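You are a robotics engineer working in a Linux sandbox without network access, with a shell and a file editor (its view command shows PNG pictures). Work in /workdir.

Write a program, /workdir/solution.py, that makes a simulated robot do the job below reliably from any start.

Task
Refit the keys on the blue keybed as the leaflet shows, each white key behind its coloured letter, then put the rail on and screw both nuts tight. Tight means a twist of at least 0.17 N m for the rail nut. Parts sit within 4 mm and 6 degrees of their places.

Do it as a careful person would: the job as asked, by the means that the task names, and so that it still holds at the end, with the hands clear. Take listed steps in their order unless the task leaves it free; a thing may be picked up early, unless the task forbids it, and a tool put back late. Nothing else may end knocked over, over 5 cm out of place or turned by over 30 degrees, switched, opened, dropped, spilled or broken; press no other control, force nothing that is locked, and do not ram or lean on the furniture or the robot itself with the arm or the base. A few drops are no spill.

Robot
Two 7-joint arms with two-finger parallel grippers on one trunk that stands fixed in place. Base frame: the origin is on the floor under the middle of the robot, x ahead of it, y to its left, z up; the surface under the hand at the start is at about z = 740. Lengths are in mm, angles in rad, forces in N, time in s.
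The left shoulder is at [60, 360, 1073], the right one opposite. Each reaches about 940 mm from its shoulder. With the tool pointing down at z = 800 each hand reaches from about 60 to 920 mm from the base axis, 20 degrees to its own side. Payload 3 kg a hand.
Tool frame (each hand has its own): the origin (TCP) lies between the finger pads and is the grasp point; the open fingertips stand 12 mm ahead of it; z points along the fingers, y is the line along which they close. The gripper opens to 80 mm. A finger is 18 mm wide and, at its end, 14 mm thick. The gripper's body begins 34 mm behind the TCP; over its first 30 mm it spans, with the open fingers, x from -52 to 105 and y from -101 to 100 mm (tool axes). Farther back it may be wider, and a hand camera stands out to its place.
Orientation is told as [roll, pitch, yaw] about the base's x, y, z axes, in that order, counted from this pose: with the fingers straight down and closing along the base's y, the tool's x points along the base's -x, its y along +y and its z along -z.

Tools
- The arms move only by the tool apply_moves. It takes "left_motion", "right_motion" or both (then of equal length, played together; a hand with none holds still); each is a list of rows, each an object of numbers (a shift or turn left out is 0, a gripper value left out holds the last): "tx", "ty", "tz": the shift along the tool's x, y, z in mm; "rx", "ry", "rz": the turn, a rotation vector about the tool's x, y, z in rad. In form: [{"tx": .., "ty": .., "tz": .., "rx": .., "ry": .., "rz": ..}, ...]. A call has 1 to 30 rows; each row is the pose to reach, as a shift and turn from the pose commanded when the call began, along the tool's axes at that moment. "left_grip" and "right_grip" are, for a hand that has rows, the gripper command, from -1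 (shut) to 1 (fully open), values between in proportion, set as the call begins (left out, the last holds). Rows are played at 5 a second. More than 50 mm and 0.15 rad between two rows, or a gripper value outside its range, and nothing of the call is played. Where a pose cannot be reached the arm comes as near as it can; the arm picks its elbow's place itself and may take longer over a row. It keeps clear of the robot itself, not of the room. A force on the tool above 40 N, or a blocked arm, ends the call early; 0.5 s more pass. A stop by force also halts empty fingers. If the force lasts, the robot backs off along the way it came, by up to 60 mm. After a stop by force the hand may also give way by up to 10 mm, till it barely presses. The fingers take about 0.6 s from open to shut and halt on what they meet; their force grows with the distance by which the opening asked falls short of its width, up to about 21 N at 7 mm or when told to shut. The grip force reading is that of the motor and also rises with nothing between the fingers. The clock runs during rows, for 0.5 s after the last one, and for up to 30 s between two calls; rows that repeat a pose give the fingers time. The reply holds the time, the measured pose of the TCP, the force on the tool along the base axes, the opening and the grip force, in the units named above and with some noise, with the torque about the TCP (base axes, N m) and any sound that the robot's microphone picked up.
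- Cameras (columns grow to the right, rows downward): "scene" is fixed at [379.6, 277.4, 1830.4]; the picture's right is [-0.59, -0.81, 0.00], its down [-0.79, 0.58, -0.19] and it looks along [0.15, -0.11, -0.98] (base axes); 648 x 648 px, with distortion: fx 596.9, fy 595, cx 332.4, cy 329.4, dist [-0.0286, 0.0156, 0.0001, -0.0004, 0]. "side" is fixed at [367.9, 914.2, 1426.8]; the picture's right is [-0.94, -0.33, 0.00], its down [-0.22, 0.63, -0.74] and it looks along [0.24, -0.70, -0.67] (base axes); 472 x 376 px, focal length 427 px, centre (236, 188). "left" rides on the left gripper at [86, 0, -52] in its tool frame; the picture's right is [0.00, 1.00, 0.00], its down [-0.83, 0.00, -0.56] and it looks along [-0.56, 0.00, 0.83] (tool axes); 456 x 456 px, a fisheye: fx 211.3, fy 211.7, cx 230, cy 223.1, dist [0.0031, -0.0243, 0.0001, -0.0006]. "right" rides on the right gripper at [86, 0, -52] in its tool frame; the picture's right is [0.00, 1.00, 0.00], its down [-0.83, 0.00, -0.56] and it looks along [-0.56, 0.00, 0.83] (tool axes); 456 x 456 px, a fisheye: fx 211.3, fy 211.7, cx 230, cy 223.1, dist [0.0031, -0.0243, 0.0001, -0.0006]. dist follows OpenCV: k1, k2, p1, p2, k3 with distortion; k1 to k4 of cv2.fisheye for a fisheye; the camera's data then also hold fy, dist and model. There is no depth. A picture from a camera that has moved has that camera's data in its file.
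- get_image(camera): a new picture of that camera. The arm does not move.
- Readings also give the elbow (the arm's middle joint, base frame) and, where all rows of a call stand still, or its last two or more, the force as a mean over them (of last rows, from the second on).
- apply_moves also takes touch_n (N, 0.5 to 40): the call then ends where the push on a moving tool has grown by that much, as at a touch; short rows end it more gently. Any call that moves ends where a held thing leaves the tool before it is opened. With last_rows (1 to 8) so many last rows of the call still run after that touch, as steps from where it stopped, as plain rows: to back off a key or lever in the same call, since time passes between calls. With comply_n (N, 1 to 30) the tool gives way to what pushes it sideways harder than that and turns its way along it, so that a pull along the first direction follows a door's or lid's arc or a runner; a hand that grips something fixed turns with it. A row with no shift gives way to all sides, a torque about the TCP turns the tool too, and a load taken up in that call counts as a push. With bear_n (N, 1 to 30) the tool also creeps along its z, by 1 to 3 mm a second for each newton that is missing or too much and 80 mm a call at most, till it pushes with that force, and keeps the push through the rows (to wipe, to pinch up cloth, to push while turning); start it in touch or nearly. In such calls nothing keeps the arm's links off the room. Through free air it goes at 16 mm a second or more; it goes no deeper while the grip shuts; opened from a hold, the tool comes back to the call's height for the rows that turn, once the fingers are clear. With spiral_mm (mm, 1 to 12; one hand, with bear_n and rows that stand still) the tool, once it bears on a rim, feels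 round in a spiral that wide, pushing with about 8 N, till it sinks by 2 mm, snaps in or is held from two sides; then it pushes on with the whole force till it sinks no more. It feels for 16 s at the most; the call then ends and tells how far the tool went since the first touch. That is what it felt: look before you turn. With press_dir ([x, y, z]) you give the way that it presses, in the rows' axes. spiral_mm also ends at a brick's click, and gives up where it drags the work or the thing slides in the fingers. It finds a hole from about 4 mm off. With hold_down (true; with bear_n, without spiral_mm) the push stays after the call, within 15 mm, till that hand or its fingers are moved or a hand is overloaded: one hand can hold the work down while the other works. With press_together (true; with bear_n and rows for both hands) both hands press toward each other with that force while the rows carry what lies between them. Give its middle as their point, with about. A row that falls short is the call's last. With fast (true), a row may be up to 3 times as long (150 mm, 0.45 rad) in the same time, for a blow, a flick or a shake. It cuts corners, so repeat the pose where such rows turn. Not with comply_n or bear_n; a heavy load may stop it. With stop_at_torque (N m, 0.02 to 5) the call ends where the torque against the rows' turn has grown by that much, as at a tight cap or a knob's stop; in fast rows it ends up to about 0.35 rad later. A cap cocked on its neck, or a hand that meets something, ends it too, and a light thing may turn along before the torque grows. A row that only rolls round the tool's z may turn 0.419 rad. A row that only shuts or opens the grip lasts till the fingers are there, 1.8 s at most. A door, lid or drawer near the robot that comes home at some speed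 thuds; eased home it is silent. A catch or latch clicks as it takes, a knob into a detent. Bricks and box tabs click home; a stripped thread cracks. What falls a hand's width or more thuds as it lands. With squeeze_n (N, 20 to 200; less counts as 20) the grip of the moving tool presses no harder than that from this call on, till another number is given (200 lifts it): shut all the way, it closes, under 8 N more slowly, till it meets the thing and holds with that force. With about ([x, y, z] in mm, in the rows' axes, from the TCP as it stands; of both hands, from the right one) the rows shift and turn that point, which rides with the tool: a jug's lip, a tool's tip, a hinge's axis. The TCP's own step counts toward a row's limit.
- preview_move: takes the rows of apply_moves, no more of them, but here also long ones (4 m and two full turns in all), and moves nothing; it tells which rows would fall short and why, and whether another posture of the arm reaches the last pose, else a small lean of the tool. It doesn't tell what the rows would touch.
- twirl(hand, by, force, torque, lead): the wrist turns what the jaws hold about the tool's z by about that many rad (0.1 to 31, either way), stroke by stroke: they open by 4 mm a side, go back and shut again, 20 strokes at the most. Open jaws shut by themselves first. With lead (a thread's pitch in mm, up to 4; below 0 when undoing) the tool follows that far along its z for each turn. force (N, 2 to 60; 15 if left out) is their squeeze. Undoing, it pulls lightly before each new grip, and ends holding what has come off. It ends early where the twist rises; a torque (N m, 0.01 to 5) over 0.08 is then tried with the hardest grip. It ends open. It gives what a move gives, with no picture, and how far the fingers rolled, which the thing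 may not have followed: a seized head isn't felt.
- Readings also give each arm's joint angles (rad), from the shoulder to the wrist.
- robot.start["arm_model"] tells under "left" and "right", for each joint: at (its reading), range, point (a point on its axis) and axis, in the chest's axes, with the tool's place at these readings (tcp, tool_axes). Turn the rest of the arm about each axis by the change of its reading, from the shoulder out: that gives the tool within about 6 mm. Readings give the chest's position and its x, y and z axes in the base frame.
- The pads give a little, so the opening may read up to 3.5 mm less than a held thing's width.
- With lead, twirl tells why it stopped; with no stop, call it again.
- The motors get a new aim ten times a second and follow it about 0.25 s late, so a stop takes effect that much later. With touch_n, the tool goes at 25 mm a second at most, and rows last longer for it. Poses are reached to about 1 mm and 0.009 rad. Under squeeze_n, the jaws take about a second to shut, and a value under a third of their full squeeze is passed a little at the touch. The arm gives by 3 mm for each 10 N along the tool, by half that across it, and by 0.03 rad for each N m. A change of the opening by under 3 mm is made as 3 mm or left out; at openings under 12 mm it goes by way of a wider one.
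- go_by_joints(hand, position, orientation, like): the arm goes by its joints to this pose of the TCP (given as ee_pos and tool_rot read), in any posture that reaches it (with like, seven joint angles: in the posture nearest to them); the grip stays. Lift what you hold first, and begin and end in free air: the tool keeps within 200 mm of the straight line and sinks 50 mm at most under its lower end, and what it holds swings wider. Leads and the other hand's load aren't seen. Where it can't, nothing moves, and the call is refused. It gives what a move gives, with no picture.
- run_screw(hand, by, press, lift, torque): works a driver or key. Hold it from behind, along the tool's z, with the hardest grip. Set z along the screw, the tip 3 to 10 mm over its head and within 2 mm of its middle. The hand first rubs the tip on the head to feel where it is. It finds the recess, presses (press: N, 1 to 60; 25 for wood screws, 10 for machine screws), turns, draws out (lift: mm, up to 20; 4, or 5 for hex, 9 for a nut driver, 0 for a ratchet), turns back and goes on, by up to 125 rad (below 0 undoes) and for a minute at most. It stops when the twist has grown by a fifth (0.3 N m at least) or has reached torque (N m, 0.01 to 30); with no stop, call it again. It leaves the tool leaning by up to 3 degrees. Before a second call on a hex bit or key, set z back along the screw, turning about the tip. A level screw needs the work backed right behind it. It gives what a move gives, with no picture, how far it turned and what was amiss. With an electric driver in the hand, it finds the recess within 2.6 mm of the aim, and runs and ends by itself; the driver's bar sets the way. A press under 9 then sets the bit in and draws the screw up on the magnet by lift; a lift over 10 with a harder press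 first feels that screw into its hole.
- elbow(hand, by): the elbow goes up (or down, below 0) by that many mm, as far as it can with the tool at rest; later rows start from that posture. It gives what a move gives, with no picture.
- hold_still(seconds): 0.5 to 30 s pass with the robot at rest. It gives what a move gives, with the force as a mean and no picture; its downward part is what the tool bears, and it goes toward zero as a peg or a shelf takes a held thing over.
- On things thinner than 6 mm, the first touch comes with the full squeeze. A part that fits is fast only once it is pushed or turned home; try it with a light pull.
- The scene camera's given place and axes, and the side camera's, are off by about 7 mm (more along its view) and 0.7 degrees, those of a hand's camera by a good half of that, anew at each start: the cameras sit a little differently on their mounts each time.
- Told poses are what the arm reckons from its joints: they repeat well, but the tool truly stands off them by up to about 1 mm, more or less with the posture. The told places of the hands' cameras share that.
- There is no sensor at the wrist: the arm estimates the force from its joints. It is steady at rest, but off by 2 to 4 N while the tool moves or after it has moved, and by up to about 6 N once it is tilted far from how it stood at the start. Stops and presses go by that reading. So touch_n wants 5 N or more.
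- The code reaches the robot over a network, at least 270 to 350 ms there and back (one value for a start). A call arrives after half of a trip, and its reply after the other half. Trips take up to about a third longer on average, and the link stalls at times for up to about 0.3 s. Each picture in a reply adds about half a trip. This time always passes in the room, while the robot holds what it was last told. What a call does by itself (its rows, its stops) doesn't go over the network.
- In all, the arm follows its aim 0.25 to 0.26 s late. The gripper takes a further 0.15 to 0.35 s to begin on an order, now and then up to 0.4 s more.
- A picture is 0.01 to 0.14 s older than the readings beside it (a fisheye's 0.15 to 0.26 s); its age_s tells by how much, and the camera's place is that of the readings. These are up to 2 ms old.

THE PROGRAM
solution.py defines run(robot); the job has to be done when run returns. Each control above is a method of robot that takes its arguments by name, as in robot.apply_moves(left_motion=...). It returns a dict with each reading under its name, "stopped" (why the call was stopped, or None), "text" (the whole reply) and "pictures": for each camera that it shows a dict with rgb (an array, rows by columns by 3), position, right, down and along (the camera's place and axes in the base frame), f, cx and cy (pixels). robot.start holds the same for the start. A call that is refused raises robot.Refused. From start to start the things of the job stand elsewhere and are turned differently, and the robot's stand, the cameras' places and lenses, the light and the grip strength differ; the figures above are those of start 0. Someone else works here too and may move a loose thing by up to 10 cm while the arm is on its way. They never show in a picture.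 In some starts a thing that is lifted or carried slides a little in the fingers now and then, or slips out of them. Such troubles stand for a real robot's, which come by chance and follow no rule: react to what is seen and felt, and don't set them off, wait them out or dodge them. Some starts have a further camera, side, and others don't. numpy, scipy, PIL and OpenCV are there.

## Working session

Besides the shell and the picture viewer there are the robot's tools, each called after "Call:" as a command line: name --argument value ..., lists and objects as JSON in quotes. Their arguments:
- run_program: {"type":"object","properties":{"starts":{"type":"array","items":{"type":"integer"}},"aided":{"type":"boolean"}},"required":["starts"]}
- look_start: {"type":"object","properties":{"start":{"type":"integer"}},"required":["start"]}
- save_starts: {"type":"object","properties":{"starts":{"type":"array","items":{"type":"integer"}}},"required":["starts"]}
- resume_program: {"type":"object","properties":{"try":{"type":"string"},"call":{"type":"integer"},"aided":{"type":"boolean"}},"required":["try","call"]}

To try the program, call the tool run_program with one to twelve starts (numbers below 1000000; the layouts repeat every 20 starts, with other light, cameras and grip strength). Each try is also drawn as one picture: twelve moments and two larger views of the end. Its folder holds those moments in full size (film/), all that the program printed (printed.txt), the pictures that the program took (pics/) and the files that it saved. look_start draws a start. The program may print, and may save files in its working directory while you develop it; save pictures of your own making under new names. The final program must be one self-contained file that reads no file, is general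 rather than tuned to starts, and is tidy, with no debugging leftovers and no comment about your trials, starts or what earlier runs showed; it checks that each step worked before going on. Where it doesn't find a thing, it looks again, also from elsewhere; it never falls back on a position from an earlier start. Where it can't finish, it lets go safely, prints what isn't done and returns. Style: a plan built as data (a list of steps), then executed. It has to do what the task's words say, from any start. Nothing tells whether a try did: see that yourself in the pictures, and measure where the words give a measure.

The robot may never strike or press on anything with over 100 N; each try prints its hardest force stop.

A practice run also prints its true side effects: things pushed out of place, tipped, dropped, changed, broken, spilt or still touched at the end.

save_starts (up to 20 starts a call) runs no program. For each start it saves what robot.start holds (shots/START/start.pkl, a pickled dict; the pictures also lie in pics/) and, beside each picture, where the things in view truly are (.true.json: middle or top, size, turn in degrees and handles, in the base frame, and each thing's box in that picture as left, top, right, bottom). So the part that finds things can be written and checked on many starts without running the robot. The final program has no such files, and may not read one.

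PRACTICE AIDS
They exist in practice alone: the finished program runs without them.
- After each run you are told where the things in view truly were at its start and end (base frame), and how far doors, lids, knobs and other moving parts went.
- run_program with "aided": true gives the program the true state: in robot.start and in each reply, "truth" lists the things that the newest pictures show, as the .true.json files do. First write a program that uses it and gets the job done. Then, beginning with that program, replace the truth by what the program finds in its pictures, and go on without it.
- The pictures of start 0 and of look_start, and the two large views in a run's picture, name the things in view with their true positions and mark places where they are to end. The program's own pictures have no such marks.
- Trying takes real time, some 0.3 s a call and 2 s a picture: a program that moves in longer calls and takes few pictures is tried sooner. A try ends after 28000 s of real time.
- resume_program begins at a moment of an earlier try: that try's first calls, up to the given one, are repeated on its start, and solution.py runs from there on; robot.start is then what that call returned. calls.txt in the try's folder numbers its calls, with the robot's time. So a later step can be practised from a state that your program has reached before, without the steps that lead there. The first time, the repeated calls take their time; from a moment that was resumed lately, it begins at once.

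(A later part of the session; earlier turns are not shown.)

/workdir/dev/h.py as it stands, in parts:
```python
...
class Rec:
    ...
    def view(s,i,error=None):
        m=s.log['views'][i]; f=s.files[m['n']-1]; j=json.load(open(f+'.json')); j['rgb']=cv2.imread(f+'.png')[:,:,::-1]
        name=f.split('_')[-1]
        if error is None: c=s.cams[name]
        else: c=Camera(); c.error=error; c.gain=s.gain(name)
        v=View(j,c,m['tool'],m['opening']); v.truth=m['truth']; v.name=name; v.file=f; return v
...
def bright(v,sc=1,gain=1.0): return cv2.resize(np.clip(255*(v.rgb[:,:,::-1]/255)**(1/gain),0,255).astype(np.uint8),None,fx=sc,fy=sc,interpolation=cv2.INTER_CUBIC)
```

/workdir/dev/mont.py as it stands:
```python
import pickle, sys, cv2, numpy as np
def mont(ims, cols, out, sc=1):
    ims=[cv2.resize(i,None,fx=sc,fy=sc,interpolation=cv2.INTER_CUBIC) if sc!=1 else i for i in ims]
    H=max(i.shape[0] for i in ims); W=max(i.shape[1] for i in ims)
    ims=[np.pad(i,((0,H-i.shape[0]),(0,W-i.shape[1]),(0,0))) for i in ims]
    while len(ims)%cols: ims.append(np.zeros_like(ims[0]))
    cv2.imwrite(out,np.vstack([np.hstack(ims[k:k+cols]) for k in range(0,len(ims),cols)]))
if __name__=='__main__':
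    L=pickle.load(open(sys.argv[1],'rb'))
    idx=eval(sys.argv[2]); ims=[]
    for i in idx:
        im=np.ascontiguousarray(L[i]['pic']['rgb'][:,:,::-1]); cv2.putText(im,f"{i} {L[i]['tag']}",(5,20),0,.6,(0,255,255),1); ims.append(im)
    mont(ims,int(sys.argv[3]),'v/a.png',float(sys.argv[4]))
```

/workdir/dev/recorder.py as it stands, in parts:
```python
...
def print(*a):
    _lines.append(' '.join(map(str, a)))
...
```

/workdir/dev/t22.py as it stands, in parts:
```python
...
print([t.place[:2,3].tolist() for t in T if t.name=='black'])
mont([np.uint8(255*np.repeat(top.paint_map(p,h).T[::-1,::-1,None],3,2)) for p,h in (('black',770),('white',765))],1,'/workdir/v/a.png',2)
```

```bash
cd /workdir; cat src/f_job.py
```

```text
# ---------------------------------------------------------------- the job

LOOK_HEIGHT = 115.0  # of the tool over the table: the fingertips clear the studs
IN_HAND = np.array([0.5, 3, 2, 0.04, 0.01, 0.005])
SEATED = np.array([0.7, 1.5, 3, 0.03, 0.02, 0.01])
TEST_SHIFT = (1.8, -1.2)  #D
NUT_TORQUE, NUT_PITCH, THREAD_LENGTH = 0.24, 1.0, 6.0


class Job:
    def __init__(self, robot):
        self.robot, self.bench = robot, Bench()
        self.arms = [Arm(robot, name) for name in ('left', 'right')]
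        self.holder = self.held = self.hold = self.taken_from = None
        self.tight = set()

    # -- getting about and looking

    def travel(self, arm, target, opening=80):
        """Bring an empty hand to a pose, over everything on the table and with the other arm out of the way."""
        for other in self.arms:
            if other is not arm:
                other.park()
        clear = self.bench.level + LOOK_HEIGHT
        if arm.place[2, 3] < clear - 5:
            arm.move(at_height(arm.place, clear))
        arm.move(at_height(target, max(target[2, 3], clear)), *[target] * bool(target[2, 3] < clear), opening=opening)

    def view_from(self, arm, place):
        self.travel(arm, arm.pulled_in(place))
        return arm.look()

    def nearest_arm(self, point):
        return max(self.arms, key=lambda arm: min(arm.spare(tool_pose(*point)), 100) + 30 * (not arm.parked))

    def views_around(self, point):
        arm = self.nearest_arm(point)
        return [self.view_from(arm, tool_pose(point[0] + dx, point[1] + dy, self.bench.level + z, yaw))
                for dx, dy, z, yaw in ((-10, 80, 170, -0.4), (-10, -80, 170, 0.4), (-70, 0, 200, 0))]

    def sweep(self):
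        """Pictures of the bed and of the table on both sides of it, from varied places and angles."""
        x, y = self.bench.bed.place[:2, 3]
        stations = ((-20, 420, 190, 0, 0), (-50, 310, 160, 0.35, 1.2), (-20, 270, 190, 0, 0),
                    (-30, 130, 210, 0, 0), (-60, 100, 160, -0.35, -1.3), (-60, 0, 160, 0, -0.5))
        return [self.view_from(arm, tool_pose(x + dx, y + arm.side * dy, TABLE + z, arm.side * yaw, 0, arm.side * roll))
                for arm in self.arms[::-1] for dx, dy, z, roll, yaw in stations]

    def spot_bed(self, attempt):
        """Get the bed's rough place: from the room's camera, or else from the hands held high."""
        for arm in self.arms:
            arm.park()
        if attempt == 0:
            views = [View(self.robot.get_image(camera='scene')['pictures']['scene'], Camera())]
        else:
            views = [self.view_from(arm, tool_pose(440 + 40 * attempt, arm.side * y, TABLE + 330))
                     for arm in self.arms for y in (300, 60)]
        for camera in {view.camera for view in views}:
            camera.balance(views)
        places = TopView(views, (300, -600), (1000, 600)).search(Thing(BED, pose(z=TABLE)), 1)
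        if not places:
            raise Trouble('the keybed is not to be seen')
        self.bench.bed.place = places[0]

    def survey(self, _):
        bench = self.bench
        self.spot_bed(self.attempt)
        views, middle = self.sweep(), bench.bed.place[:2, 3]
        for arm in self.arms:
            arm.camera.balance(views)
        if not bench.find_bed(views, middle, 200, calibrate=True):
            raise Trouble('the keybed is not where it seemed to be')
        bench.loose = []
        bench.find_loose(views, middle - (330, 640), middle + (290, 640))
        bench.calibrate(views)
        print('survey', bench.bed.place[:3, 3].round(1), round(heading(bench.bed.place), 3), [a.camera.error.round(3) for a in self.arms], 'missing', [s.kind for s in bench.missing()])  #D

    def look_again(self, point=None):
        """Bring up to date what is known around a point, or of the whole table."""
        bench = self.bench
        views = self.sweep() if point is None else self.views_around(point)
        middle, size = (bench.bed.place[:2, 3], (330, 640)) if point is None else (point[:2], (260, 260))
        print('  look again', point)  #D
        if np.linalg.norm(bench.bed.place[:2, 3] - middle) < 150 and not bench.track(bench.bed, views, BED_NUDGED):
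            bench.find_bed(views, bench.bed.place[:2, 3], 260)
        for thing in list(bench.loose):
            if (np.abs(thing.place[:2, 3] - middle) < np.subtract(size, 90)).all():
                if not bench.track(thing, views, NUDGED):
                    bench.loose.remove(thing)
        bench.find_loose(views, middle - size, middle + size)
        return views

    def find(self, shape):
        """The loose things of a shape, looked for again if none is known."""
        if not any(thing.shape is shape for thing in self.bench.loose):
            self.look_again()
        things = [thing for thing in self.bench.loose if thing.shape is shape]
        if not things:
            raise Trouble('the part is not to be seen')
        return things

    def see_bed(self, views):
        if not self.bench.track(self.bench.bed, views, BED_NUDGED):
            self.doubted = self.bench.bed.place[:3, 3]
            raise Trouble('the keybed is not where it was')

    # -- taking, carrying and putting down

    def opening_for(self, thing, tool, width):
        """An opening with which the hand can take a thing and touch nothing else."""
        others = [other for other in self.bench.things if other is not thing]
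        for play in (14, 9, 5):
            if Thing(hand_shape(round(width + play)), tool).gap(others) > 1.5:
                return width + play
        return None

    def first_clear(self, thing, found):
        return next((route for route in found[:150]
                     if self.opening_for(thing, route.start @ route.hold.tool, route.hold.width)), None)

    def pick(self, thing, route):
        arm, bench, before = route.arm, self.bench, thing.place
        tool = route.start @ route.hold.tool
        self.doubted = thing.place[:3, 3]
        self.travel(arm, at_height(tool, max(bench.level + LOOK_HEIGHT, tool[2, 3] + 50)))
        if not bench.track(thing, [arm.look()], NUDGED):
            raise Trouble('the part is not where it was')
        print('  pick', arm.name, 'moved', offset(before, thing.place).round(3), 'match', round(thing.match, 2), 'hold', offset(DOWN, route.hold.tool).round(2), 'spare', round(arm.spare(tool)))  #D
        start = min(twins(thing.shape, levelled(thing)), key=lambda twin: np.abs(twin - route.start)[:3, :3].sum())
        tool = start @ route.hold.tool
        opening = self.opening_for(thing, tool, route.hold.width)
        if opening is None:
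            raise Trouble('there is no room for the fingers')
        arm.move(raised(tool, 35), opening=opening)
        if arm.feel(tool) > 2:
            raise Trouble('the fingers met something beside the part')
        if not bench.track(thing, [arm.look()], NUDGED) or np.abs(offset(start, thing.place)[:3]).max() > 4:
            raise Trouble('the part is not between the fingers')
        print('  between', offset(start, thing.place).round(3), round(thing.match, 2))  #D
        start = start @ pose(y=offset(start, thing.place)[1])
        arm.grip(0)
        if not -4 < arm.opening - route.hold.width < 2:
            print('  width', arm.opening)  #D
            arm.grip(opening)
            raise Trouble('the fingers did not close on the part')
        bench.loose.remove(thing)
        self.holder, self.held, self.taken_from = arm, thing, start
        self.hold = route.hold._replace(tool=np.linalg.inv(start) @ arm.place)

    def bring(self, *goals):
        """Lift the held part no higher than the way needs, and carry it by way of the goals."""
        arm, things = self.holder, self.bench.things
        tools = [goal @ self.hold.tool for goal in goals]
        load = Thing(finger_shape(round(arm.opening)), arm.place)
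        load.riders = [(self.held.shape, np.linalg.inv(self.hold.tool))]
        lowest = max(self.bench.level + 50 + self.hold.tool[2, 3], min(arm.place[2, 3], tools[0][2, 3]))
        for z in np.arange(lowest, lowest + 100, 4):
            way = arm.between(at_height(arm.place, z), at_height(tools[0], z), 15)
            points = np.vstack([carry(place @ np.linalg.inv(arm.place), load.skin()) for place in way])
            if min(thing.distance(points).min() for thing in things) > 6:
                break
        self.doubted = None
        arm.move(at_height(arm.place, z), at_height(tools[0], z), *tools, pace=30)

    def let_go(self):
        arm, thing = self.holder, self.held
        thing.place = arm.place @ np.linalg.inv(self.hold.tool)
        arm.grip(self.hold.width + 8)
        self.holder = self.held = None
        return thing

    def put_down(self, goal):
        """Set the held part on a free place, by touch."""
        self.bring(raised(goal, 25))
        if self.holder.feel(raised(goal, -12) @ self.hold.tool) < 1.5:
            raise Trouble('there is nothing to set the part on')
        self.bench.loose.append(self.let_go())

    def free_places(self, thing, around):
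        """Poses on bare mat or table, near a point, that leave room for the fingers beside a thing."""
        bench = self.bench
        view = self.view_from(self.nearest_arm(around), tool_pose(around[0] + 20, around[1], bench.level + 210))
        top = TopView([view], around[:2] - 260, around[:2] + 260)
        length = np.ptp(thing.shape.corners[:, 1])
        others = [other for other in bench.things if other is not thing]
        footprint = grid(np.linspace(-22, 22, 7), np.linspace(-8 - length / 2, 8 + length / 2, 20), [0])
        spots = sorted(grid(*[np.arange(-160, 161, 16)] * 2), key=np.linalg.norm)
        for (dx, dy), quarter, (paint, height) in itertools.product(spots, range(4), (('mat', 9), ('wood', 0))):
            place = pose(around[0] + dx, around[1] + dy, bench.level + height, rz=quarter * np.pi / 2)
            points = carry(place, footprint)
            if top.paint_at(paint, points).min() > 0.25:
                if min(other.distance(points + (0, 0, 10)).min() for other in others) > 5:
                    yield place

    def hand_over(self, thing, seats):
        """No arm reaches both the thing and its seat: put it down where one does."""
        around = (thing.place[:3, 3] + seats[0][:3, 3]) / 2 - (110, 0, 0)
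        for place in itertools.islice(self.free_places(thing, around), 60):
            onward = routes(self.arms, Thing(thing.shape, place), seats)
            if onward and onward[0].cost < 14:
                found = routes(self.arms, thing, twins(thing.shape, place), (0.0, -0.14, 0.14))
                route = self.first_clear(thing, found)
                if route:
                    print('  relay at', place[:3, 3], round(heading(place), 2))  #D
                    self.pick(thing, route)
                    return self.put_down(route.goal)
        raise Trouble('the part cannot be reached')

    # -- fitting

    def see_held(self):
        """Find the held part and the bed in one picture, so that the camera's errors drop out."""
        arm, thing = self.holder, self.held
        view = arm.look()
        thing.place = expected = arm.place @ np.linalg.inv(self.hold.tool)
        self.bench.loose.append(thing)
        seen = self.bench.track(thing, [view], IN_HAND)
        bed_before = self.bench.bed.place  #D
        try:
            self.see_bed([view])
        finally:
            self.bench.loose.remove(thing)
        print('  held', offset(expected, thing.place).round(3), round(thing.match, 2), 'bed', offset(bed_before, self.bench.bed.place).round(3), round(self.bench.bed.match, 2))  #D
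        if not seen:
            raise Trouble('the part is not to be seen in the fingers')
        self.hold = self.hold._replace(tool=np.linalg.inv(thing.place) @ arm.place)

    def miss(self, thing, seat):
        """How far a thing's farthest corner is off a seat: across, along and up."""
        if thing.shape is NUT:
            return np.abs(offset(self.bench.bed.place @ seat, thing.place)[:3])
        corners = thing.shape.corners
        return np.abs(carry(np.linalg.inv(self.bench.bed.place @ seat) @ thing.place, corners) - corners).max(axis=0)

    def line_up(self, hover):
        """Bring the held part to a pose over the bed, going by what the hand's camera shows."""
        arm, bed = self.holder, self.bench.bed
        # A black key's front end is hard to tell from its dark slot, but shows well over the white keys.
        viewed = pose(y=-14 * (self.held.shape is BLACK)) @ hover
        self.bring(*[bed.place @ pose(y=-45) @ hover] * bool(self.from_afar(hover)), bed.place @ viewed)
        for _ in range(3):
            self.see_held()
            if self.miss(self.held, viewed).max() < 2.5:
                break
            arm.move(bed.place @ viewed @ self.hold.tool)

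    def from_afar(self, hover):
        part = self.holder.place @ np.linalg.inv(self.hold.tool)
        return self.held.shape.kind in ('white', 'black') and np.abs(offset(self.bench.bed.place @ hover, part)[:3]).max() > 30

    def lower(self, seat):
        """Lower the held part over its pins or studs, as far as the fingers may go."""
        arm, bed, shape = self.holder, self.bench.bed, self.held.shape
        on_studs = shape in (RAIL, NUT)
        hover = raised(seat, STUD_TOP + 7 - seat[2, 3] if on_studs else 28)
        for shift in ((0, 0), (0, 0), (0, 1.5), (0, -1.5), (1.2, 0), (-1.2, 0)):
            if on_studs and shift == (0, 0) and not self.attempt and TEST_SHIFT: shift = TEST_SHIFT  #D
            self.line_up(hover)
            aim = bed.place @ pose(*shift)
            arm.settle(aim @ hover @ self.hold.tool)
            tips = carry(self.hold.tool, grid((-9, 9), (0,), (FINGERTIP,)))[:, 2].min()
            rise = {RAIL: -1.5, NUT: THREAD_LENGTH - 1.5}.get(shape, shape.corners[:, 2].max() + 1.2 - tips)
            goal = aim @ raised(seat, rise) @ self.hold.tool
            arm.feel(goal)
            if on_studs and arm.place[2, 3] - goal[2, 3] > 5:
                arm.search_hole()
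                print('  spiral', arm.reply['text'][:400].replace('\n', ' | '), offset(goal, arm.place).round(1))  #D
            print('  down: rise', round(rise, 1), 'left', round(arm.place[2, 3] - goal[2, 3], 1), 'F', arm.reply[arm.name + '_force'])  #D
            if arm.place[2, 3] - goal[2, 3] < (5 if on_studs else 2.5):
                return
            arm.move(at_height(arm.place, (aim @ hover @ self.hold.tool)[2, 3]))
        raise Trouble('the part does not go onto its pins')

    def see_seated(self, arm, thing, seat):
        """Look at a part from a little aside and tell whether it sits on its seat."""
        bench = self.bench
        aside = np.clip(seat[0, 3] + (40 if seat[0, 3] < 0 else -40), -60, 60)
        depth = 10 if thing.shape.kind == 'white' else 30
        view = self.view_from(arm, bench.bed.place @ tool_pose(aside, depth, LOOK_HEIGHT, np.pi / 2))
        thing.place = bench.bed.place @ seat
        bench.loose.append(thing)
        try:
            self.see_bed([view])
            thing.place = bench.bed.place @ seat
            seen = bench.track(thing, [view], SEATED)
        finally:
            bench.loose.remove(thing)
        print('  seated', seen, round(thing.match, 2), offset(bench.bed.place @ seat, thing.place).round(3), 'miss', self.miss(thing, seat).round(1), 'bed', round(bench.bed.match, 2))  #D
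        return seen and self.miss(thing, seat).max() < 3

    def fit_part(self, name):
        bench, (shape, seat) = self.bench, PARTS[name]
        for _ in range(3):
            seats = twins(shape, bench.bed.place @ seat)
            things = sorted(self.find(shape), key=lambda thing: np.linalg.norm(thing.place[:3, 3] - seats[0][:3, 3]))
            choices = [(thing, self.first_clear(thing, routes(self.arms, thing, seats))) for thing in things]
            choices = [choice for choice in choices if choice[1]]
            if choices:
                break
            self.hand_over(things[0], seats)
        else:
            raise Trouble('the part cannot be brought to its seat')
        thing, route = min(choices, key=lambda choice: choice[1].cost)
        seat = np.linalg.inv(bench.bed.place) @ route.goal
        self.pick(thing, route)
        self.lower(seat)
        self.let_go()
        if shape is NUT:
            seat = raised(seat, THREAD_LENGTH)
        self.doubted = thing.place[:3, 3]
        if not self.see_seated(route.arm, thing, seat):
            raise Trouble('the part does not sit on its seat')
        bench.set_fitted(name, np.linalg.inv(bench.bed.place) @ thing.place)

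    def over_stud(self, name):
        """The arm with the most reach to spare over a nut's stud, and its upright pose there."""
        point = (self.bench.bed.place @ PARTS[name].seat)[:3, 3] + (0, 0, 16)
        choices = [(arm, tool_pose(*point, -0.2 * arm.side)) for arm in self.arms]
        return max(choices, key=lambda choice: min(choice[0].spare(choice[1]), 60) + 10 * (not choice[0].parked))

    def draw_bed_near(self, _):
        """Where a stud is beyond the reach of an upright hand, pull the bed a little nearer by that post."""
        bench = self.bench
        for name in ('left nut', 'right nut') * 2:
            arm, over = self.over_stud(name)
            way = next(way for way in range(0, 200, 2) if arm.spare(pose(-way) @ over) > SPARE + 8)
            if not way:
                continue
            post = bench.bed.place @ pose(*PARTS[name].seat[:2, 3], POST_TOP + 3)
            grips = [(tool_pose(0, 0, 0, quarter * np.pi / 2, lean), 20 if quarter % 2 else 40)
                     for lean in (0.12, -0.12, 0.24, -0.24, -0.4) for quarter in (1, 3, 0, 2)]
            tool, width = next((grip for grip in grips if arm.spare(post @ grip[0]) > SPARE),
                               max(grips, key=lambda grip: arm.spare(post @ grip[0])))
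            before = bench.bed.place
            self.see_bed([self.view_from(arm, tool_pose(*before[:2, 3], bench.level + LOOK_HEIGHT))])
            tool = bench.bed.place @ np.linalg.inv(before) @ post @ tool
            self.travel(arm, at_height(tool, bench.level + LOOK_HEIGHT), width + 12)
            if arm.feel(tool) > 2:
                raise Trouble('the fingers met something beside the post')
            arm.grip(0)
            print('  pull', name, way, arm.name, arm.opening)  #D
            arm.play(arm.between(arm.place, pose(-way - 4) @ arm.place, 5), touch_n=30)
            arm.grip(width + 12)
            bench.bed.place = pose(*(arm.place[:2, 3] - tool[:2, 3]) * 0.75) @ bench.bed.place
            views = [self.view_from(arm, tool_pose(*bench.bed.place[:2, 3], bench.level + 160))]
            if not bench.track(bench.bed, views, BED_UNSURE):
                self.doubted = bench.bed.place[:3, 3]
                raise Trouble('the keybed did not follow')
            print('  pulled', offset(before, bench.bed.place).round(3))  #D

    def tighten(self, name):
        bench, seat = self.bench, PARTS[name].seat
        nut, stops = Thing(NUT, None), 0
        for _ in range(8):
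            arm, _ = self.over_stud(name)
            known = bench.fitted[name]
            bench.set_fitted(name, None)
            try:
                self.see_seated(arm, nut, known)
            finally:
                bench.set_fitted(name, np.linalg.inv(bench.bed.place) @ nut.place if well_seen(nut) else known)
            rise = bench.fitted[name][2, 3] - seat[2, 3]
            if stops >= 2 and rise < 1.5:
                self.tight.add(name)
                return
            tool = tool_pose(*nut.place[:3, 3] + (0, 0, 15.5), -0.2 * arm.side)
            self.travel(arm, raised(tool, 30), 36)
            arm.settle(raised(tool, 20))
            if arm.feel(tool) > 2:
                raise Trouble('the fingers met something beside the nut')
            for _ in range(2):
                arm.read(self.robot.twirl(hand=arm.name, by=22, force=20, torque=NUT_TORQUE, lead=NUT_PITCH))
                print('  twirl', arm.reply['text'][:90].replace('\n', ' | '), arm.reply.get('fingers rolled'), arm.place[:3, 3] - tool[:3, 3], [l for l in arm.reply['text'].splitlines() if 'sound' in l or 'heard' in l])  #D
                if 'rose to the torque' in arm.reply['text']:
                    stops += 1
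                    break
        raise Trouble('the nut does not come tight')

    # -- running the plan

    def recover(self):
        """After trouble: get the hands free and look again where things are in doubt."""
        if self.holder:
            if self.holder.opening > 3:
                self.put_down(self.taken_from)
            else:
                self.doubted = self.holder.place[:3, 3]
                self.holder = self.held = None
        if self.doubted is not None:
            self.look_again(self.doubted)

    def do(self, step):
        for self.attempt in range(6):
            try:
                print(step, self.attempt, round(max(arm.reply['clock'] for arm in self.arms)))  #D
                if self.attempt:
                    self.recover()
                self.doubted = None
                step.action(self, step.part)
                return True
            except (Trouble, self.robot.Refused) as trouble:
                print(f'{step.title}: {trouble}')
        return False

    def clear_hands(self):
        for arm in self.arms:
            arm.park()


class Step(namedtuple('Step', 'title action part')):
    def __str__(self): return self.title  #D


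PLAN = [
    Step('find the keybed and the parts', Job.survey, None),
    Step('have the keybed within reach', Job.draw_bed_near, None),
    *[Step(f'fit the white key {note}', Job.fit_part, note) for note in WHITE_NOTES],
    *[Step(f'fit the black key {note}', Job.fit_part, note) for note in BLACK_NOTES],
    Step('put the rail on', Job.fit_part, 'rail'),
    Step('put the left nut on', Job.fit_part, 'left nut'),
    Step('put the right nut on', Job.fit_part, 'right nut'),
    Step('screw the left nut tight', Job.tighten, 'left nut'),
    Step('screw the right nut tight', Job.tighten, 'right nut'),
]


def run(robot):
    np.set_printoptions(precision=3, suppress=True, linewidth=200)  #D
    job = Job(robot)
    for number, step in enumerate(PLAN):
        if not job.do(step):
            print('Not done:', '; '.join(left.title for left in PLAN[number:]))
            break
    job.clear_hands()
```

```bash
cd /workdir; cat dev/when.py; cat dev/h.py; cat dev/recorder.py; cat dev/lg.sh; ls runs/011_start4 runs/011_start4/film | head -30
```

```text
from h import *
for run in sys.argv[1:]:
    r=Rec(run); last=None; print('==',run)
    for i,v in enumerate(r.log['views']):
        b=[t for t in v['truth'] or [] if 'keybed' in t['name']]
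        if not b: continue
        p=np.r_[b[0]['centre'][:2],b[0]['yaw']]
        if last is not None and np.abs(p-last[0]).max()>1.5:
            w=r.log['views'][last[1]]
            print(i,round(v['clock']),v['step'],last[0],'->',p,'tool',None if w['tool'] is None else w['tool'][:3,3].round(),'->',None if v['tool'] is None else v['tool'][:3,3].round(),'open',v['opening'])
        last=p,i
import sys, pickle, time, json, glob
sys.path.insert(0,'/workdir/dev')
from sol import *
from mont import mont
np.set_printoptions(precision=3,suppress=True,linewidth=170)
R0=np.diag([-1.,1,-1,1])
def toolpose(r,h):
    T=np.eye(4); T[:3,:3]=Rotation.from_euler('xyz',r[h+'_tool_rot']).as_matrix(); T[:3,3]=r[h+'_ee_pos']; return T@R0
def load(run):
    L=pickle.load(open(f'/workdir/runs/{run}/log.pkl','rb')); cams={c:Camera() for c in ('left','right','scene')}
    V=[View(l['pic'],cams[l['cam']],*((toolpose(l['read'],l['cam']),l['read'][l['cam']+'_width']) if l['cam']!='scene' else ())) for l in L]
    return L,V,cams
SH={p:PARTS[n].shape for n,(_,p) in WHITE_NOTES.items()}; SH.update(black=BLACK,bed=BED,rail=RAIL,nut=NUT); NAME={v:k for k,v in SH.items()}
def truth_things(tr):
    out={}
    for t in tr:
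        n=t['name']; k='bed' if 'keybed' in n else 'rail' if n=='key rail' else 'nut' if 'nut' in n else n.split()[0]
        if k not in SH: continue
        th=Thing(SH[k],pose(*t['centre'][:2],t['foot_top_z'][0],0,0,np.radians(t['yaw']+(90 if k=='rail' else 0)))); th.name=k
        out[(k,tuple(t['centre']))]=th
    return list(out.values())
def draw(v,things,others=(),sc=2,reach=1.5,gain=1):
    im=cv2.resize(np.clip(255*(v.rgb[:,:,::-1]/255)**(1/gain),0,255).astype(np.uint8),None,fx=sc,fy=sc,interpolation=cv2.INTER_CUBIC)
    for t in things:
        m=v.marks(t,list(things)+list(others))
        if not len(m.points): continue
        f,s=v.find_edges(m,reach)
        for p,q,w,k in zip(m.pixels,f,s,m.scale):
            ok=w>.5 and np.linalg.norm(p-q)<k
            cv2.circle(im,tuple(np.round(((p+.5)*sc-.5)*4).astype(int)),5,(0,255,0) if ok else (0,255,255) if w>.5 else (0,0,255),-1,cv2.LINE_AA,2)
    return im
def undump(d):
    t=Thing(SH[d[0]],d[1]); t.riders=[(SH[s],p) for s,p in d[2]]; t.match=d[3]; t.name=d[0]; return t
class Rec:
    def __init__(s,run):
        s.run=run; s.log=pickle.load(open(f'/workdir/runs/{run}/rec.pkl','rb')); s.tracks=s.log['tracks']
        s.files=[f[:-4] for f in sorted(glob.glob(f'/workdir/runs/{run}/pics/*.png'),key=lambda f:int(f.split('/')[-1].split('_')[0])) if '/000_' not in f]
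        s.cams={c:Camera() for c in ('left','right','scene')}
    def view(s,i,error=None):
        m=s.log['views'][i]; f=s.files[m['n']-1]; j=json.load(open(f+'.json')); j['rgb']=cv2.imread(f+'.png')[:,:,::-1]
        name=f.split('_')[-1]
        if error is None: c=s.cams[name]
        else: c=Camera(); c.error=error; c.gain=s.gain(name)
        v=View(j,c,m['tool'],m['opening']); v.truth=m['truth']; v.name=name; v.file=f; return v
    def gain(s,name):
        if not hasattr(s,'gains'):
            s.gains={}; cams=s.cams; s.cams={c:Camera() for c in cams}; V=[s.view(i) for i in range(1,13)]
            for n in ('left','right'): s.cams[n].balance(V); s.gains[n]=s.cams[n].gain
            s.cams=cams
        return s.gains[name]
    def case(s,k):
        c=s.tracks[k]
        return undump(c['thing']),[undump(o) for o in c['others']],[s.view(i,e) for i,e in zip(c['views'],c['errors'])],c
def bright(v,sc=1,gain=1.0): return cv2.resize(np.clip(255*(v.rgb[:,:,::-1]/255)**(1/gain),0,255).astype(np.uint8),None,fx=sc,fy=sc,interpolation=cv2.INTER_CUBIC)


# ---- development only: record what the program saw and believed
import pickle as _pickle, time as _time
_LOG = dict(views=[], tracks=[], notes=[])
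_SHN = {PARTS[n].shape: (p if n in WHITE_NOTES else PARTS[n].shape.kind) for n in PARTS for p in [WHITE_NOTES.get(n, (0, 0))[1]]}
_SHN[BED] = 'bed'
def _dump(t): return (_SHN[t.shape], t.place.copy(), [(_SHN[s], p.copy()) for s, p in t.riders], t.match)
class _Robot:
    def __init__(s, robot): s.r, s.start, s.Refused, s.n, s.truth = robot, robot.start, robot.Refused, 0, None
    def __getattr__(s, k): return getattr(s.r, k)
    def get_image(s, camera):
        r = s.r.get_image(camera=camera); s.n += 1; s.truth = r.get('truth'); _LOG['robot'] = (s.n, s.truth, r.get('clock')); return r
_view_init = View.__init__
def _init(self, picture, camera, tool=None, opening=0.0):
    _view_init(self, picture, camera, tool, opening)
    self.index = len(_LOG['views']); n, truth, clock = _LOG.get('robot', (0, None, 0))
    _LOG['views'].append(dict(n=n, truth=truth, clock=clock, tool=tool, opening=opening, error=camera.error.copy(), gain=camera.gain.copy(), step=_LOG.get('step')))
View.__init__ = _init
_track = Bench.track
def _tr(self, thing, views, doubt, *a, **k):
    import sys
    case = dict(by=sys._getframe(1).f_code.co_name, step=_LOG.get('step'), thing=_dump(thing), others=[_dump(t) for t in self.things if t is not thing], views=[v.index for v in views], doubt=doubt, errors=[v.camera.error.copy() for v in views])
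    ok = _track(self, thing, views, doubt, *a, **k)
    case.update(ok=ok, after=_dump(thing)); _LOG['tracks'].append(case)
    return ok
Bench.track = _tr
_do = Job.do
def _d(self, step):
    _LOG['step'] = step.title
    return _do(self, step)
Job.do = _d
import builtins as _b, traceback as _tb
_lines = []
def print(*a):
    _lines.append(' '.join(map(str, a)))
_run = run
def run(robot):
    t = _time.time(); c = _time.process_time()
    try: _run(_Robot(robot))
    except Exception:
        print(_tb.format_exc()); _b.print(_tb.format_exc()[-420:])
    finally:
        open('log.txt', 'w').write('\n'.join(_lines) + '\n')
        _b.print('\n'.join(l[:110] for l in _lines if l[:1] not in ' T' and ': ' in l)[-700:])
        _b.print('real', round(_time.time() - t), 'cpu', round(_time.process_time() - c))
        _pickle.dump(_LOG, open('rec.pkl', 'wb'))
# usage: lg.sh run from-pattern [n]
sed -n "/$2/,\$p" /workdir/runs/$1/log.txt | grep -v "found False" | head -${3:-40} | sed -E 's/stopped in row ([0-9]+) \((left|right) hand\): /r\1 /; s/; the commanded pose[^[]*/ /; s/the force on the tool changed by as much as was asked/touch/; s/ +/ /g; s/\[ /[/g; s/-?0\.00?[0-9]? /0 /g' | cut -c1-150
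runs/011_start4:
calls.txt
film
film.png
log.txt
pics
printed.txt
rec.pkl
solution.py

runs/011_start4/film:
00_0s.png
01_22s.png
02_43s.png
03_95s.png
04_117s.png
05_150s.png
06_178s.png
07_224s.png
08_265s.png
09_329s.png
10_405s.png
11_487s.png
```

```bash
cd /workdir; sed -i "s/round(v\['clock'\]),//" dev/when.py; python3 dev/when.py 011_start{0,1,7,19,2,4,13,14} 2>&1 | cut -c1-190; head -5 runs/011_start4/calls.txt | cut -c1-300
```

```text
== 011_start0
== 011_start1
14 have the keybed within reach [749. 195. -95.] -> [726. 198. -98.] tool [748. 195. 853.] -> [726. 193. 898.] open 79.9
== 011_start7
54 fit the black key C sharp [587. 198.   8.] -> [583. 199.   8.] tool [ 539. -172.  783.] -> [513. 212. 830.] open 11.1
55 fit the black key C sharp [583. 199.   8.] -> [578. 197.   7.] tool [513. 212. 830.] -> [ 540. -173.  855.] open 80.1
64 fit the black key C sharp [578. 197.   7.] -> [544. 201.   6.] tool [670. -43. 782.] -> [504. 209. 830.] open 12.3
67 fit the black key C sharp [544. 201.   6.] -> [540. 202.   6.] tool [670. -42. 783.] -> [504. 210. 828.] open 11.1
== 011_start19
107 screw the left nut tight [600. 153. -96.] -> [ 602.  150. -100.] tool [639. 208. 854.] -> [639. 209. 855.] open 79.9
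108 screw the left nut tight [ 602.  150. -100.] -> [ 601.  148. -100.] tool [639. 209. 855.] -> [643. 204. 855.] open 79.9
117 screw the left nut tight [ 602.  147. -102.] -> [ 604.  147. -103.] tool [646. 199. 855.] -> [646. 199. 854.] open 79.9
122 screw the left nut tight [ 604.  147. -103.] -> [ 603.  145. -104.] tool [649. 198. 855.] -> [648. 198. 855.] open 79.9
124 screw the left nut tight [ 602.  145. -104.] -> [ 600.  143. -104.] tool [647. 195. 855.] -> [648. 195. 855.] open 79.9
127 screw the left nut tight [ 600.  143. -104.] -> [ 599.  141. -105.] tool [644. 193. 855.] -> [644. 194. 854.] open 79.9
== 011_start2
== 011_start4
14 have the keybed within reach [748. -14. -92.] -> [718. -19. -88.] tool [740. -11. 855.] -> [718. -14. 900.] open 80.0
38 fit the white key G [718. -19. -88.] -> [ 765. -100.  -86.] tool [629. 425. 772.] -> [710. -32. 819.] open 12.2
41 fit the white key G [ 765. -100.  -86.] -> [798. -96. -93.] tool [627. 426. 773.] -> [714. -28. 819.] open 11.8
== 011_start13
14 have the keybed within reach [738. 111. -93.] -> [697. 118. -99.] tool [738. 112. 852.] -> [692. 110. 898.] open 79.6
16 have the keybed within reach [697. 118. -99.] -> [ 693.  118. -100.] tool [696. 117. 853.] -> [692. 117. 898.] open 79.8
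== 011_start14
57 fit the black key C sharp [704.  36. -90.] -> [710.  30. -92.] tool [647. 418. 781.] -> [728. 108. 828.] open 11.2
58 fit the black key C sharp [710.  30. -92.] -> [709.  21. -91.] tool [728. 108. 828.] -> [723. 100. 831.] open 11.2
59 fit the black key C sharp [709.  21. -91.] -> [709.  17. -91.] tool [723. 100. 831.] -> [722.  94. 831.] open 11.2
67 fit the black key C sharp [709.  17. -91.] -> [711.  10. -91.] tool [638. 418. 779.] -> [735.  88. 829.] open 11.2
70 fit the black key C sharp [711.  10. -91.] -> [712.   6. -92.] tool [637. 420. 781.] -> [738.  84. 827.] open 11.2
71 fit the black key C sharp [712.   6. -92.] -> [711.   0. -92.] tool [738.  84. 827.] -> [731.  78. 829.] open 11.2
72 fit the black key C sharp [711.   0. -92.] -> [709.  -6. -92.] tool [731.  78. 829.] -> [728.  71. 830.] open 11.2
73 fit the black key C sharp [709.  -6. -92.] -> [706. -17. -92.] tool [728.  71. 830.] -> [725.  65. 830.] open 11.2
1 3.5 s apply_moves
2 6.0 s apply_moves
3 6.4 s get_image
4 14.6 s apply_moves
5 14.9 s get_image
```

```bash
cd /workdir; bash dev/lg.sh 011_start4 "white key F" 34; cat runs/011_start4/printed.txt | head -20 | cut -c1-250
```

```text
fit the white key F 0 212
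 pick right moved [-0.079 0.435 0.395 0 0 0.001] match 0.95 hold [5.04 10. -23.5 0. 0. -1.57] spare 177
 between [-0.432 0.263 -0.21 0 -0.023 -0.001] 0.93
 held [0.658 0 0 -0. 0 -0.001] 0.82 bed [-0.136 -0.282 0.479 -0. 0 -0.001] 0.6
 down: rise 9.8 left -0.2 F [0.3, 2.7, 1.5]
 seated True 0.95 [0.328 0.145 0.014 0 -0.012 -0.001] miss [0.4 0.2 0.8] bed 0.73
fit the white key G 0 244
 pick left moved [0.241 0 0.094 0 -0. 0. ] match 0.95 hold [1.68 -14. -23.5 0. 0. -1.57] spare 215
 between [-0.451 0.512 0.756 0 0.022 0. ] 0.95
fit the white key G: the keybed is not where it was
fit the white key G 1 266
 STOP left [629.3 426. 772.3] r4 touch [-2.6, -0.5, 1.2]
 pick left moved [0 -4.073 0.398 0 0 -0.007] match 0.95 hold [1.68 -14. -23.5 0. 0. -1.57] spare 215
 between [-0.154 0.499 -0.208 0 0 0. ] 0.95
fit the white key G: the keybed is not where it was
fit the white key G 2 294
 STOP left [669.3 207.1 854.3] r11 the held thing left the tool [0.8, -2.1, 0.3]
fit the white key G: the part slipped out of the fingers
fit the white key G 3 298
 look again [669.3 207.1 854.3]
 look again None
bed [798.5 -97.2 740. ] 0.64
 found True white [692. -395. 750.] 0.98 0.95
 found True white [687. -256. 749.] 0.93 0.92
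 found True nut [861. -481. 744.] 0.92 0.96
 found True black [714. -302. 750.] 0.86 1.0
 found True black [846. -308. 750.] 0.86 0.74
 found True black [719. -441. 750.] 0.84 1.0
fit the white key G: the part is not to be seen
fit the white key G 4 358
fit the white key G: the left arm cannot reach its aim
fit the white key G 5 431
fit the white key G: the left arm cannot reach its aim
Not done: fit the white key G; fit the white key A; fit the white key B; fit the white key high C; fit the black key C sharp; fit the black key D shar
fit the white key E: the fingers met something beside the part
fit the white key G: the keybed is not where it was
fit the white key G: the keybed is not where it was
fit the white key G: the part slipped out of the fingers
fit the white key G: the part is not to be seen
fit the white key G: the left arm cannot reach its aim
fit the white key G: the left arm cannot reach its aim
Not done: fit the white key G; fit the white key A; fit the white key B; fit the white key high C; fit the bla
real 660 cpu 67
```

```bash
cd /workdir; cat > dev/vw.py <<'E'
# usage: vw.py run i j k ... -> montage of those views
from h import *
r=Rec(sys.argv[1]); ims=[]
for a in sys.argv[2:]:
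    v=r.view(int(a)); im=bright(v,1,1.3); im=cv2.resize(im,(456,456)); cv2.putText(im,a,(5,20),0,0.7,(0,255,255),2); ims.append(im)
while len(ims)%min(3,len(ims)): ims.append(ims[0]*0)
n=min(3,len(ims))
cv2.imwrite('/workdir/v/a.png',np.vstack([np.hstack(ims[i:i+n]) for i in range(0,len(ims),n)]))
E
python3 dev/vw.py 011_start4 35 36 37 38 40 41
```

```text
(no output)
```

View /workdir/v/a.png

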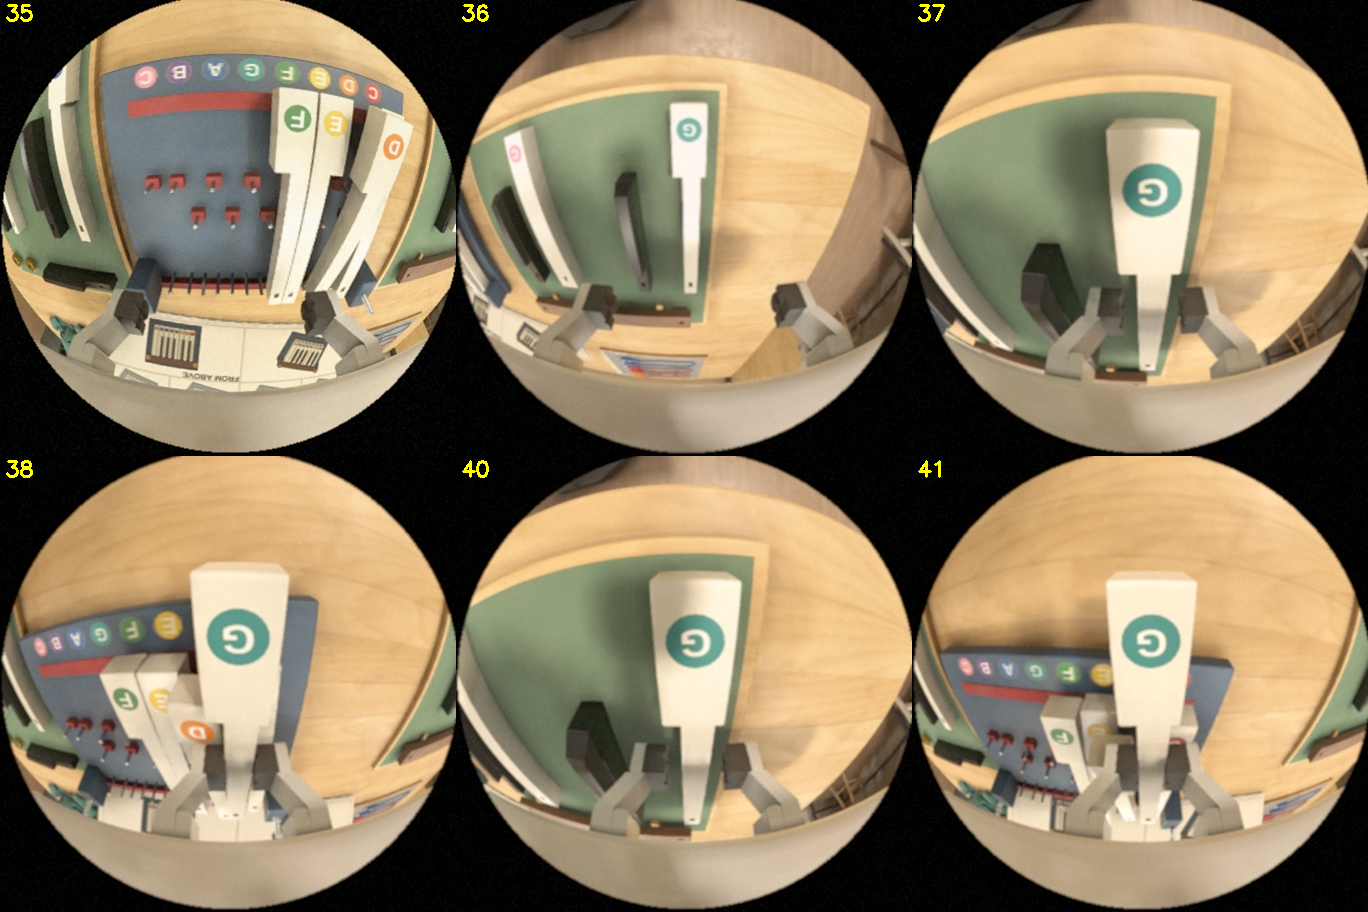

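```bash
cd /workdir; bash dev/lg.sh 011_start4 "white key D" 24; python3 - <<'E'
import sys; sys.path.insert(0,'/workdir/dev')
from h import *
r=Rec('011_start4')
for i,v in enumerate(r.log['views'][18:36],18):
    d=[t for t in v['truth'] or [] if t['name'].startswith('orange')]
    print(i,v['step'][-6:],v['tool'][:3,3].round(),round(v['opening']),[(t['centre'],t['yaw']) for t in d])
E
```

```text
fit the white key D 0 137
 pick left moved [0.234 0 0.223 -0. -0. -0. ] match 0.95 hold [0. 10. -23.5 0. 0. -1.57] spare 199
 between [-0.426 -0.174 0.115 0 0.022 -0. ] 0.95
 held [-0.536 1.488 -2.796 0 0 -0. ] 0.86 bed [-0.045 0.476 -0.12 0 0. 0.002] 0.72
 held [0.208 0.046 0.345 0. 0 -0.002] 0.83 bed [0 0.033 0.052 -0. 0. 0. ] 0.67
 down: rise 9.1 left 0 F [-0.3, -0.3, -0.1]
 seated True 0.95 [0.208 0.62 -0.218 0 0 0. ] miss [0.2 0.6 0.9] bed 0.77
fit the white key E 0 170
 pick left moved [0.262 -0.242 0.19 -0. 0 -0.001] match 0.95 hold [-4.7 10. -23.5 0. 0. -1.57] spare 170
 STOP left [664.4 184.7 781.2] r4 touch [-0.5, -2.2, 2.9]
fit the white key E: the fingers met something beside the part
fit the white key E 1 178
 look again [653.746 188.947 748.915]
 found True white [678. 207. 749.] 0.85 0.9
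 pick left moved [-0.104 -0.355 -0.084 0 0 -0.001] match 0.95 hold [-4.7 10. -23.5 0. 0. -1.57] spare 153
 between [-0.033 0.321 0.148 0 0 -0.001] 0.95
 held [0.426 -0.323 -0.367 0 0 -0.003] 0.75 bed [-0.407 -0.092 -0.694 0 -0. 0.001] 0.69
 down: rise 9.8 left -0.4 F [-0.8, -1.8, 0.9]
 seated True 0.94 [-0.171 -0.081 0.185 0 0 -0.003] miss [0.4 0.2 0.8] bed 0.6
fit the white key F 0 212
 pick right moved [-0.079 0.435 0.395 0 0 0.001] match 0.95 hold [5.04 10. -23.5 0. 0. -1.57] spare 177
 between [-0.432 0.263 -0.21 0 -0.023 -0.001] 0.93
 held [0.658 0 0 -0. 0 -0.001] 0.82 bed [-0.136 -0.282 0.479 -0. 0 -0.001] 0.6
 down: rise 9.8 left -0.2 F [0.3, 2.7, 1.5]
18  key C [728.  22. 855.] 80 [([647.0, 331.0, 759.0], -87.0)]
19  key D [658. 332. 853.] 80 [([647.0, 331.0, 759.0], -87.0)]
20  key D [658. 331. 772.] 27 [([647.0, 331.0, 759.0], -87.0)]
21  key D [733.  39. 818.] 12 [([723.0, 40.0, 802.0], -88.0)]
22  key D [736.  39. 819.] 12 [([725.0, 40.0, 804.0], -88.0)]
23  key D [729.  -1. 854.] 80 [([725.0, 39.0, 777.0], -88.0)]
24  key E [664. 185. 854.] 80 [([725.0, 39.0, 777.0], -88.0)]
25  key E [644. 269. 911.] 80 [([725.0, 39.0, 777.0], -88.0)]
26  key E [643. 109. 910.] 80 [([725.0, 39.0, 777.0], -88.0)]
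27  key E [584. 189. 940.] 80 [([725.0, 39.0, 777.0], -88.0)]
28  key E [687. 203. 855.] 80 [([725.0, 39.0, 777.0], -88.0)]
29  key E [688. 203. 772.] 22 [([725.0, 39.0, 777.0], -88.0)]
30  key E [736.  11. 818.] 12 [([725.0, 39.0, 777.0], -88.0)]
31  key E [730. -24. 853.] 80 [([725.0, 43.0, 790.0], -91.0)]
32  key F [ 679. -413.  854.] 80 [([725.0, 43.0, 790.0], -91.0)]
33  key F [ 679. -414.  773.] 26 [([725.0, 43.0, 790.0], -91.0)]
34  key F [736.  -3. 818.] 12 [([725.0, 43.0, 790.0], -91.0)]
35  key F [731. -48. 855.] 80 [([725.0, 43.0, 790.0], -91.0)]
```

```bash
cd /workdir; python3 dev/vw.py 011_start4 23 30 31; awk '$2>190 && $2<215' runs/011_start4/calls.txt | tr '\n' ';'; ls runs/011_start4/pics | sed -n '60,72p' | tr '\n' ' '
```

```text
87 191.1 s apply_moves;88 191.4 s get_image;89 193.2 s apply_moves;90 195.5 s apply_moves;91 196.0 s get_image;92 197.6 s apply_moves;93 201.1 s apply_moves;94 201.5 s get_image;95 203.3 s apply_moves;96 204.6 s apply_moves;97 206.0 s apply_moves;98 207.6 s apply_moves;99 209.3 s apply_moves;100 210.9 s apply_moves;101 212.3 s apply_moves;102 212.7 s get_image;102_left.png 104_left.json 104_left.png 106_left.json 106_left.png 109_left.json 109_left.png 112_left.json 112_left.png 116_left.json 116_left.png 125_left.json 125_left.png 
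```

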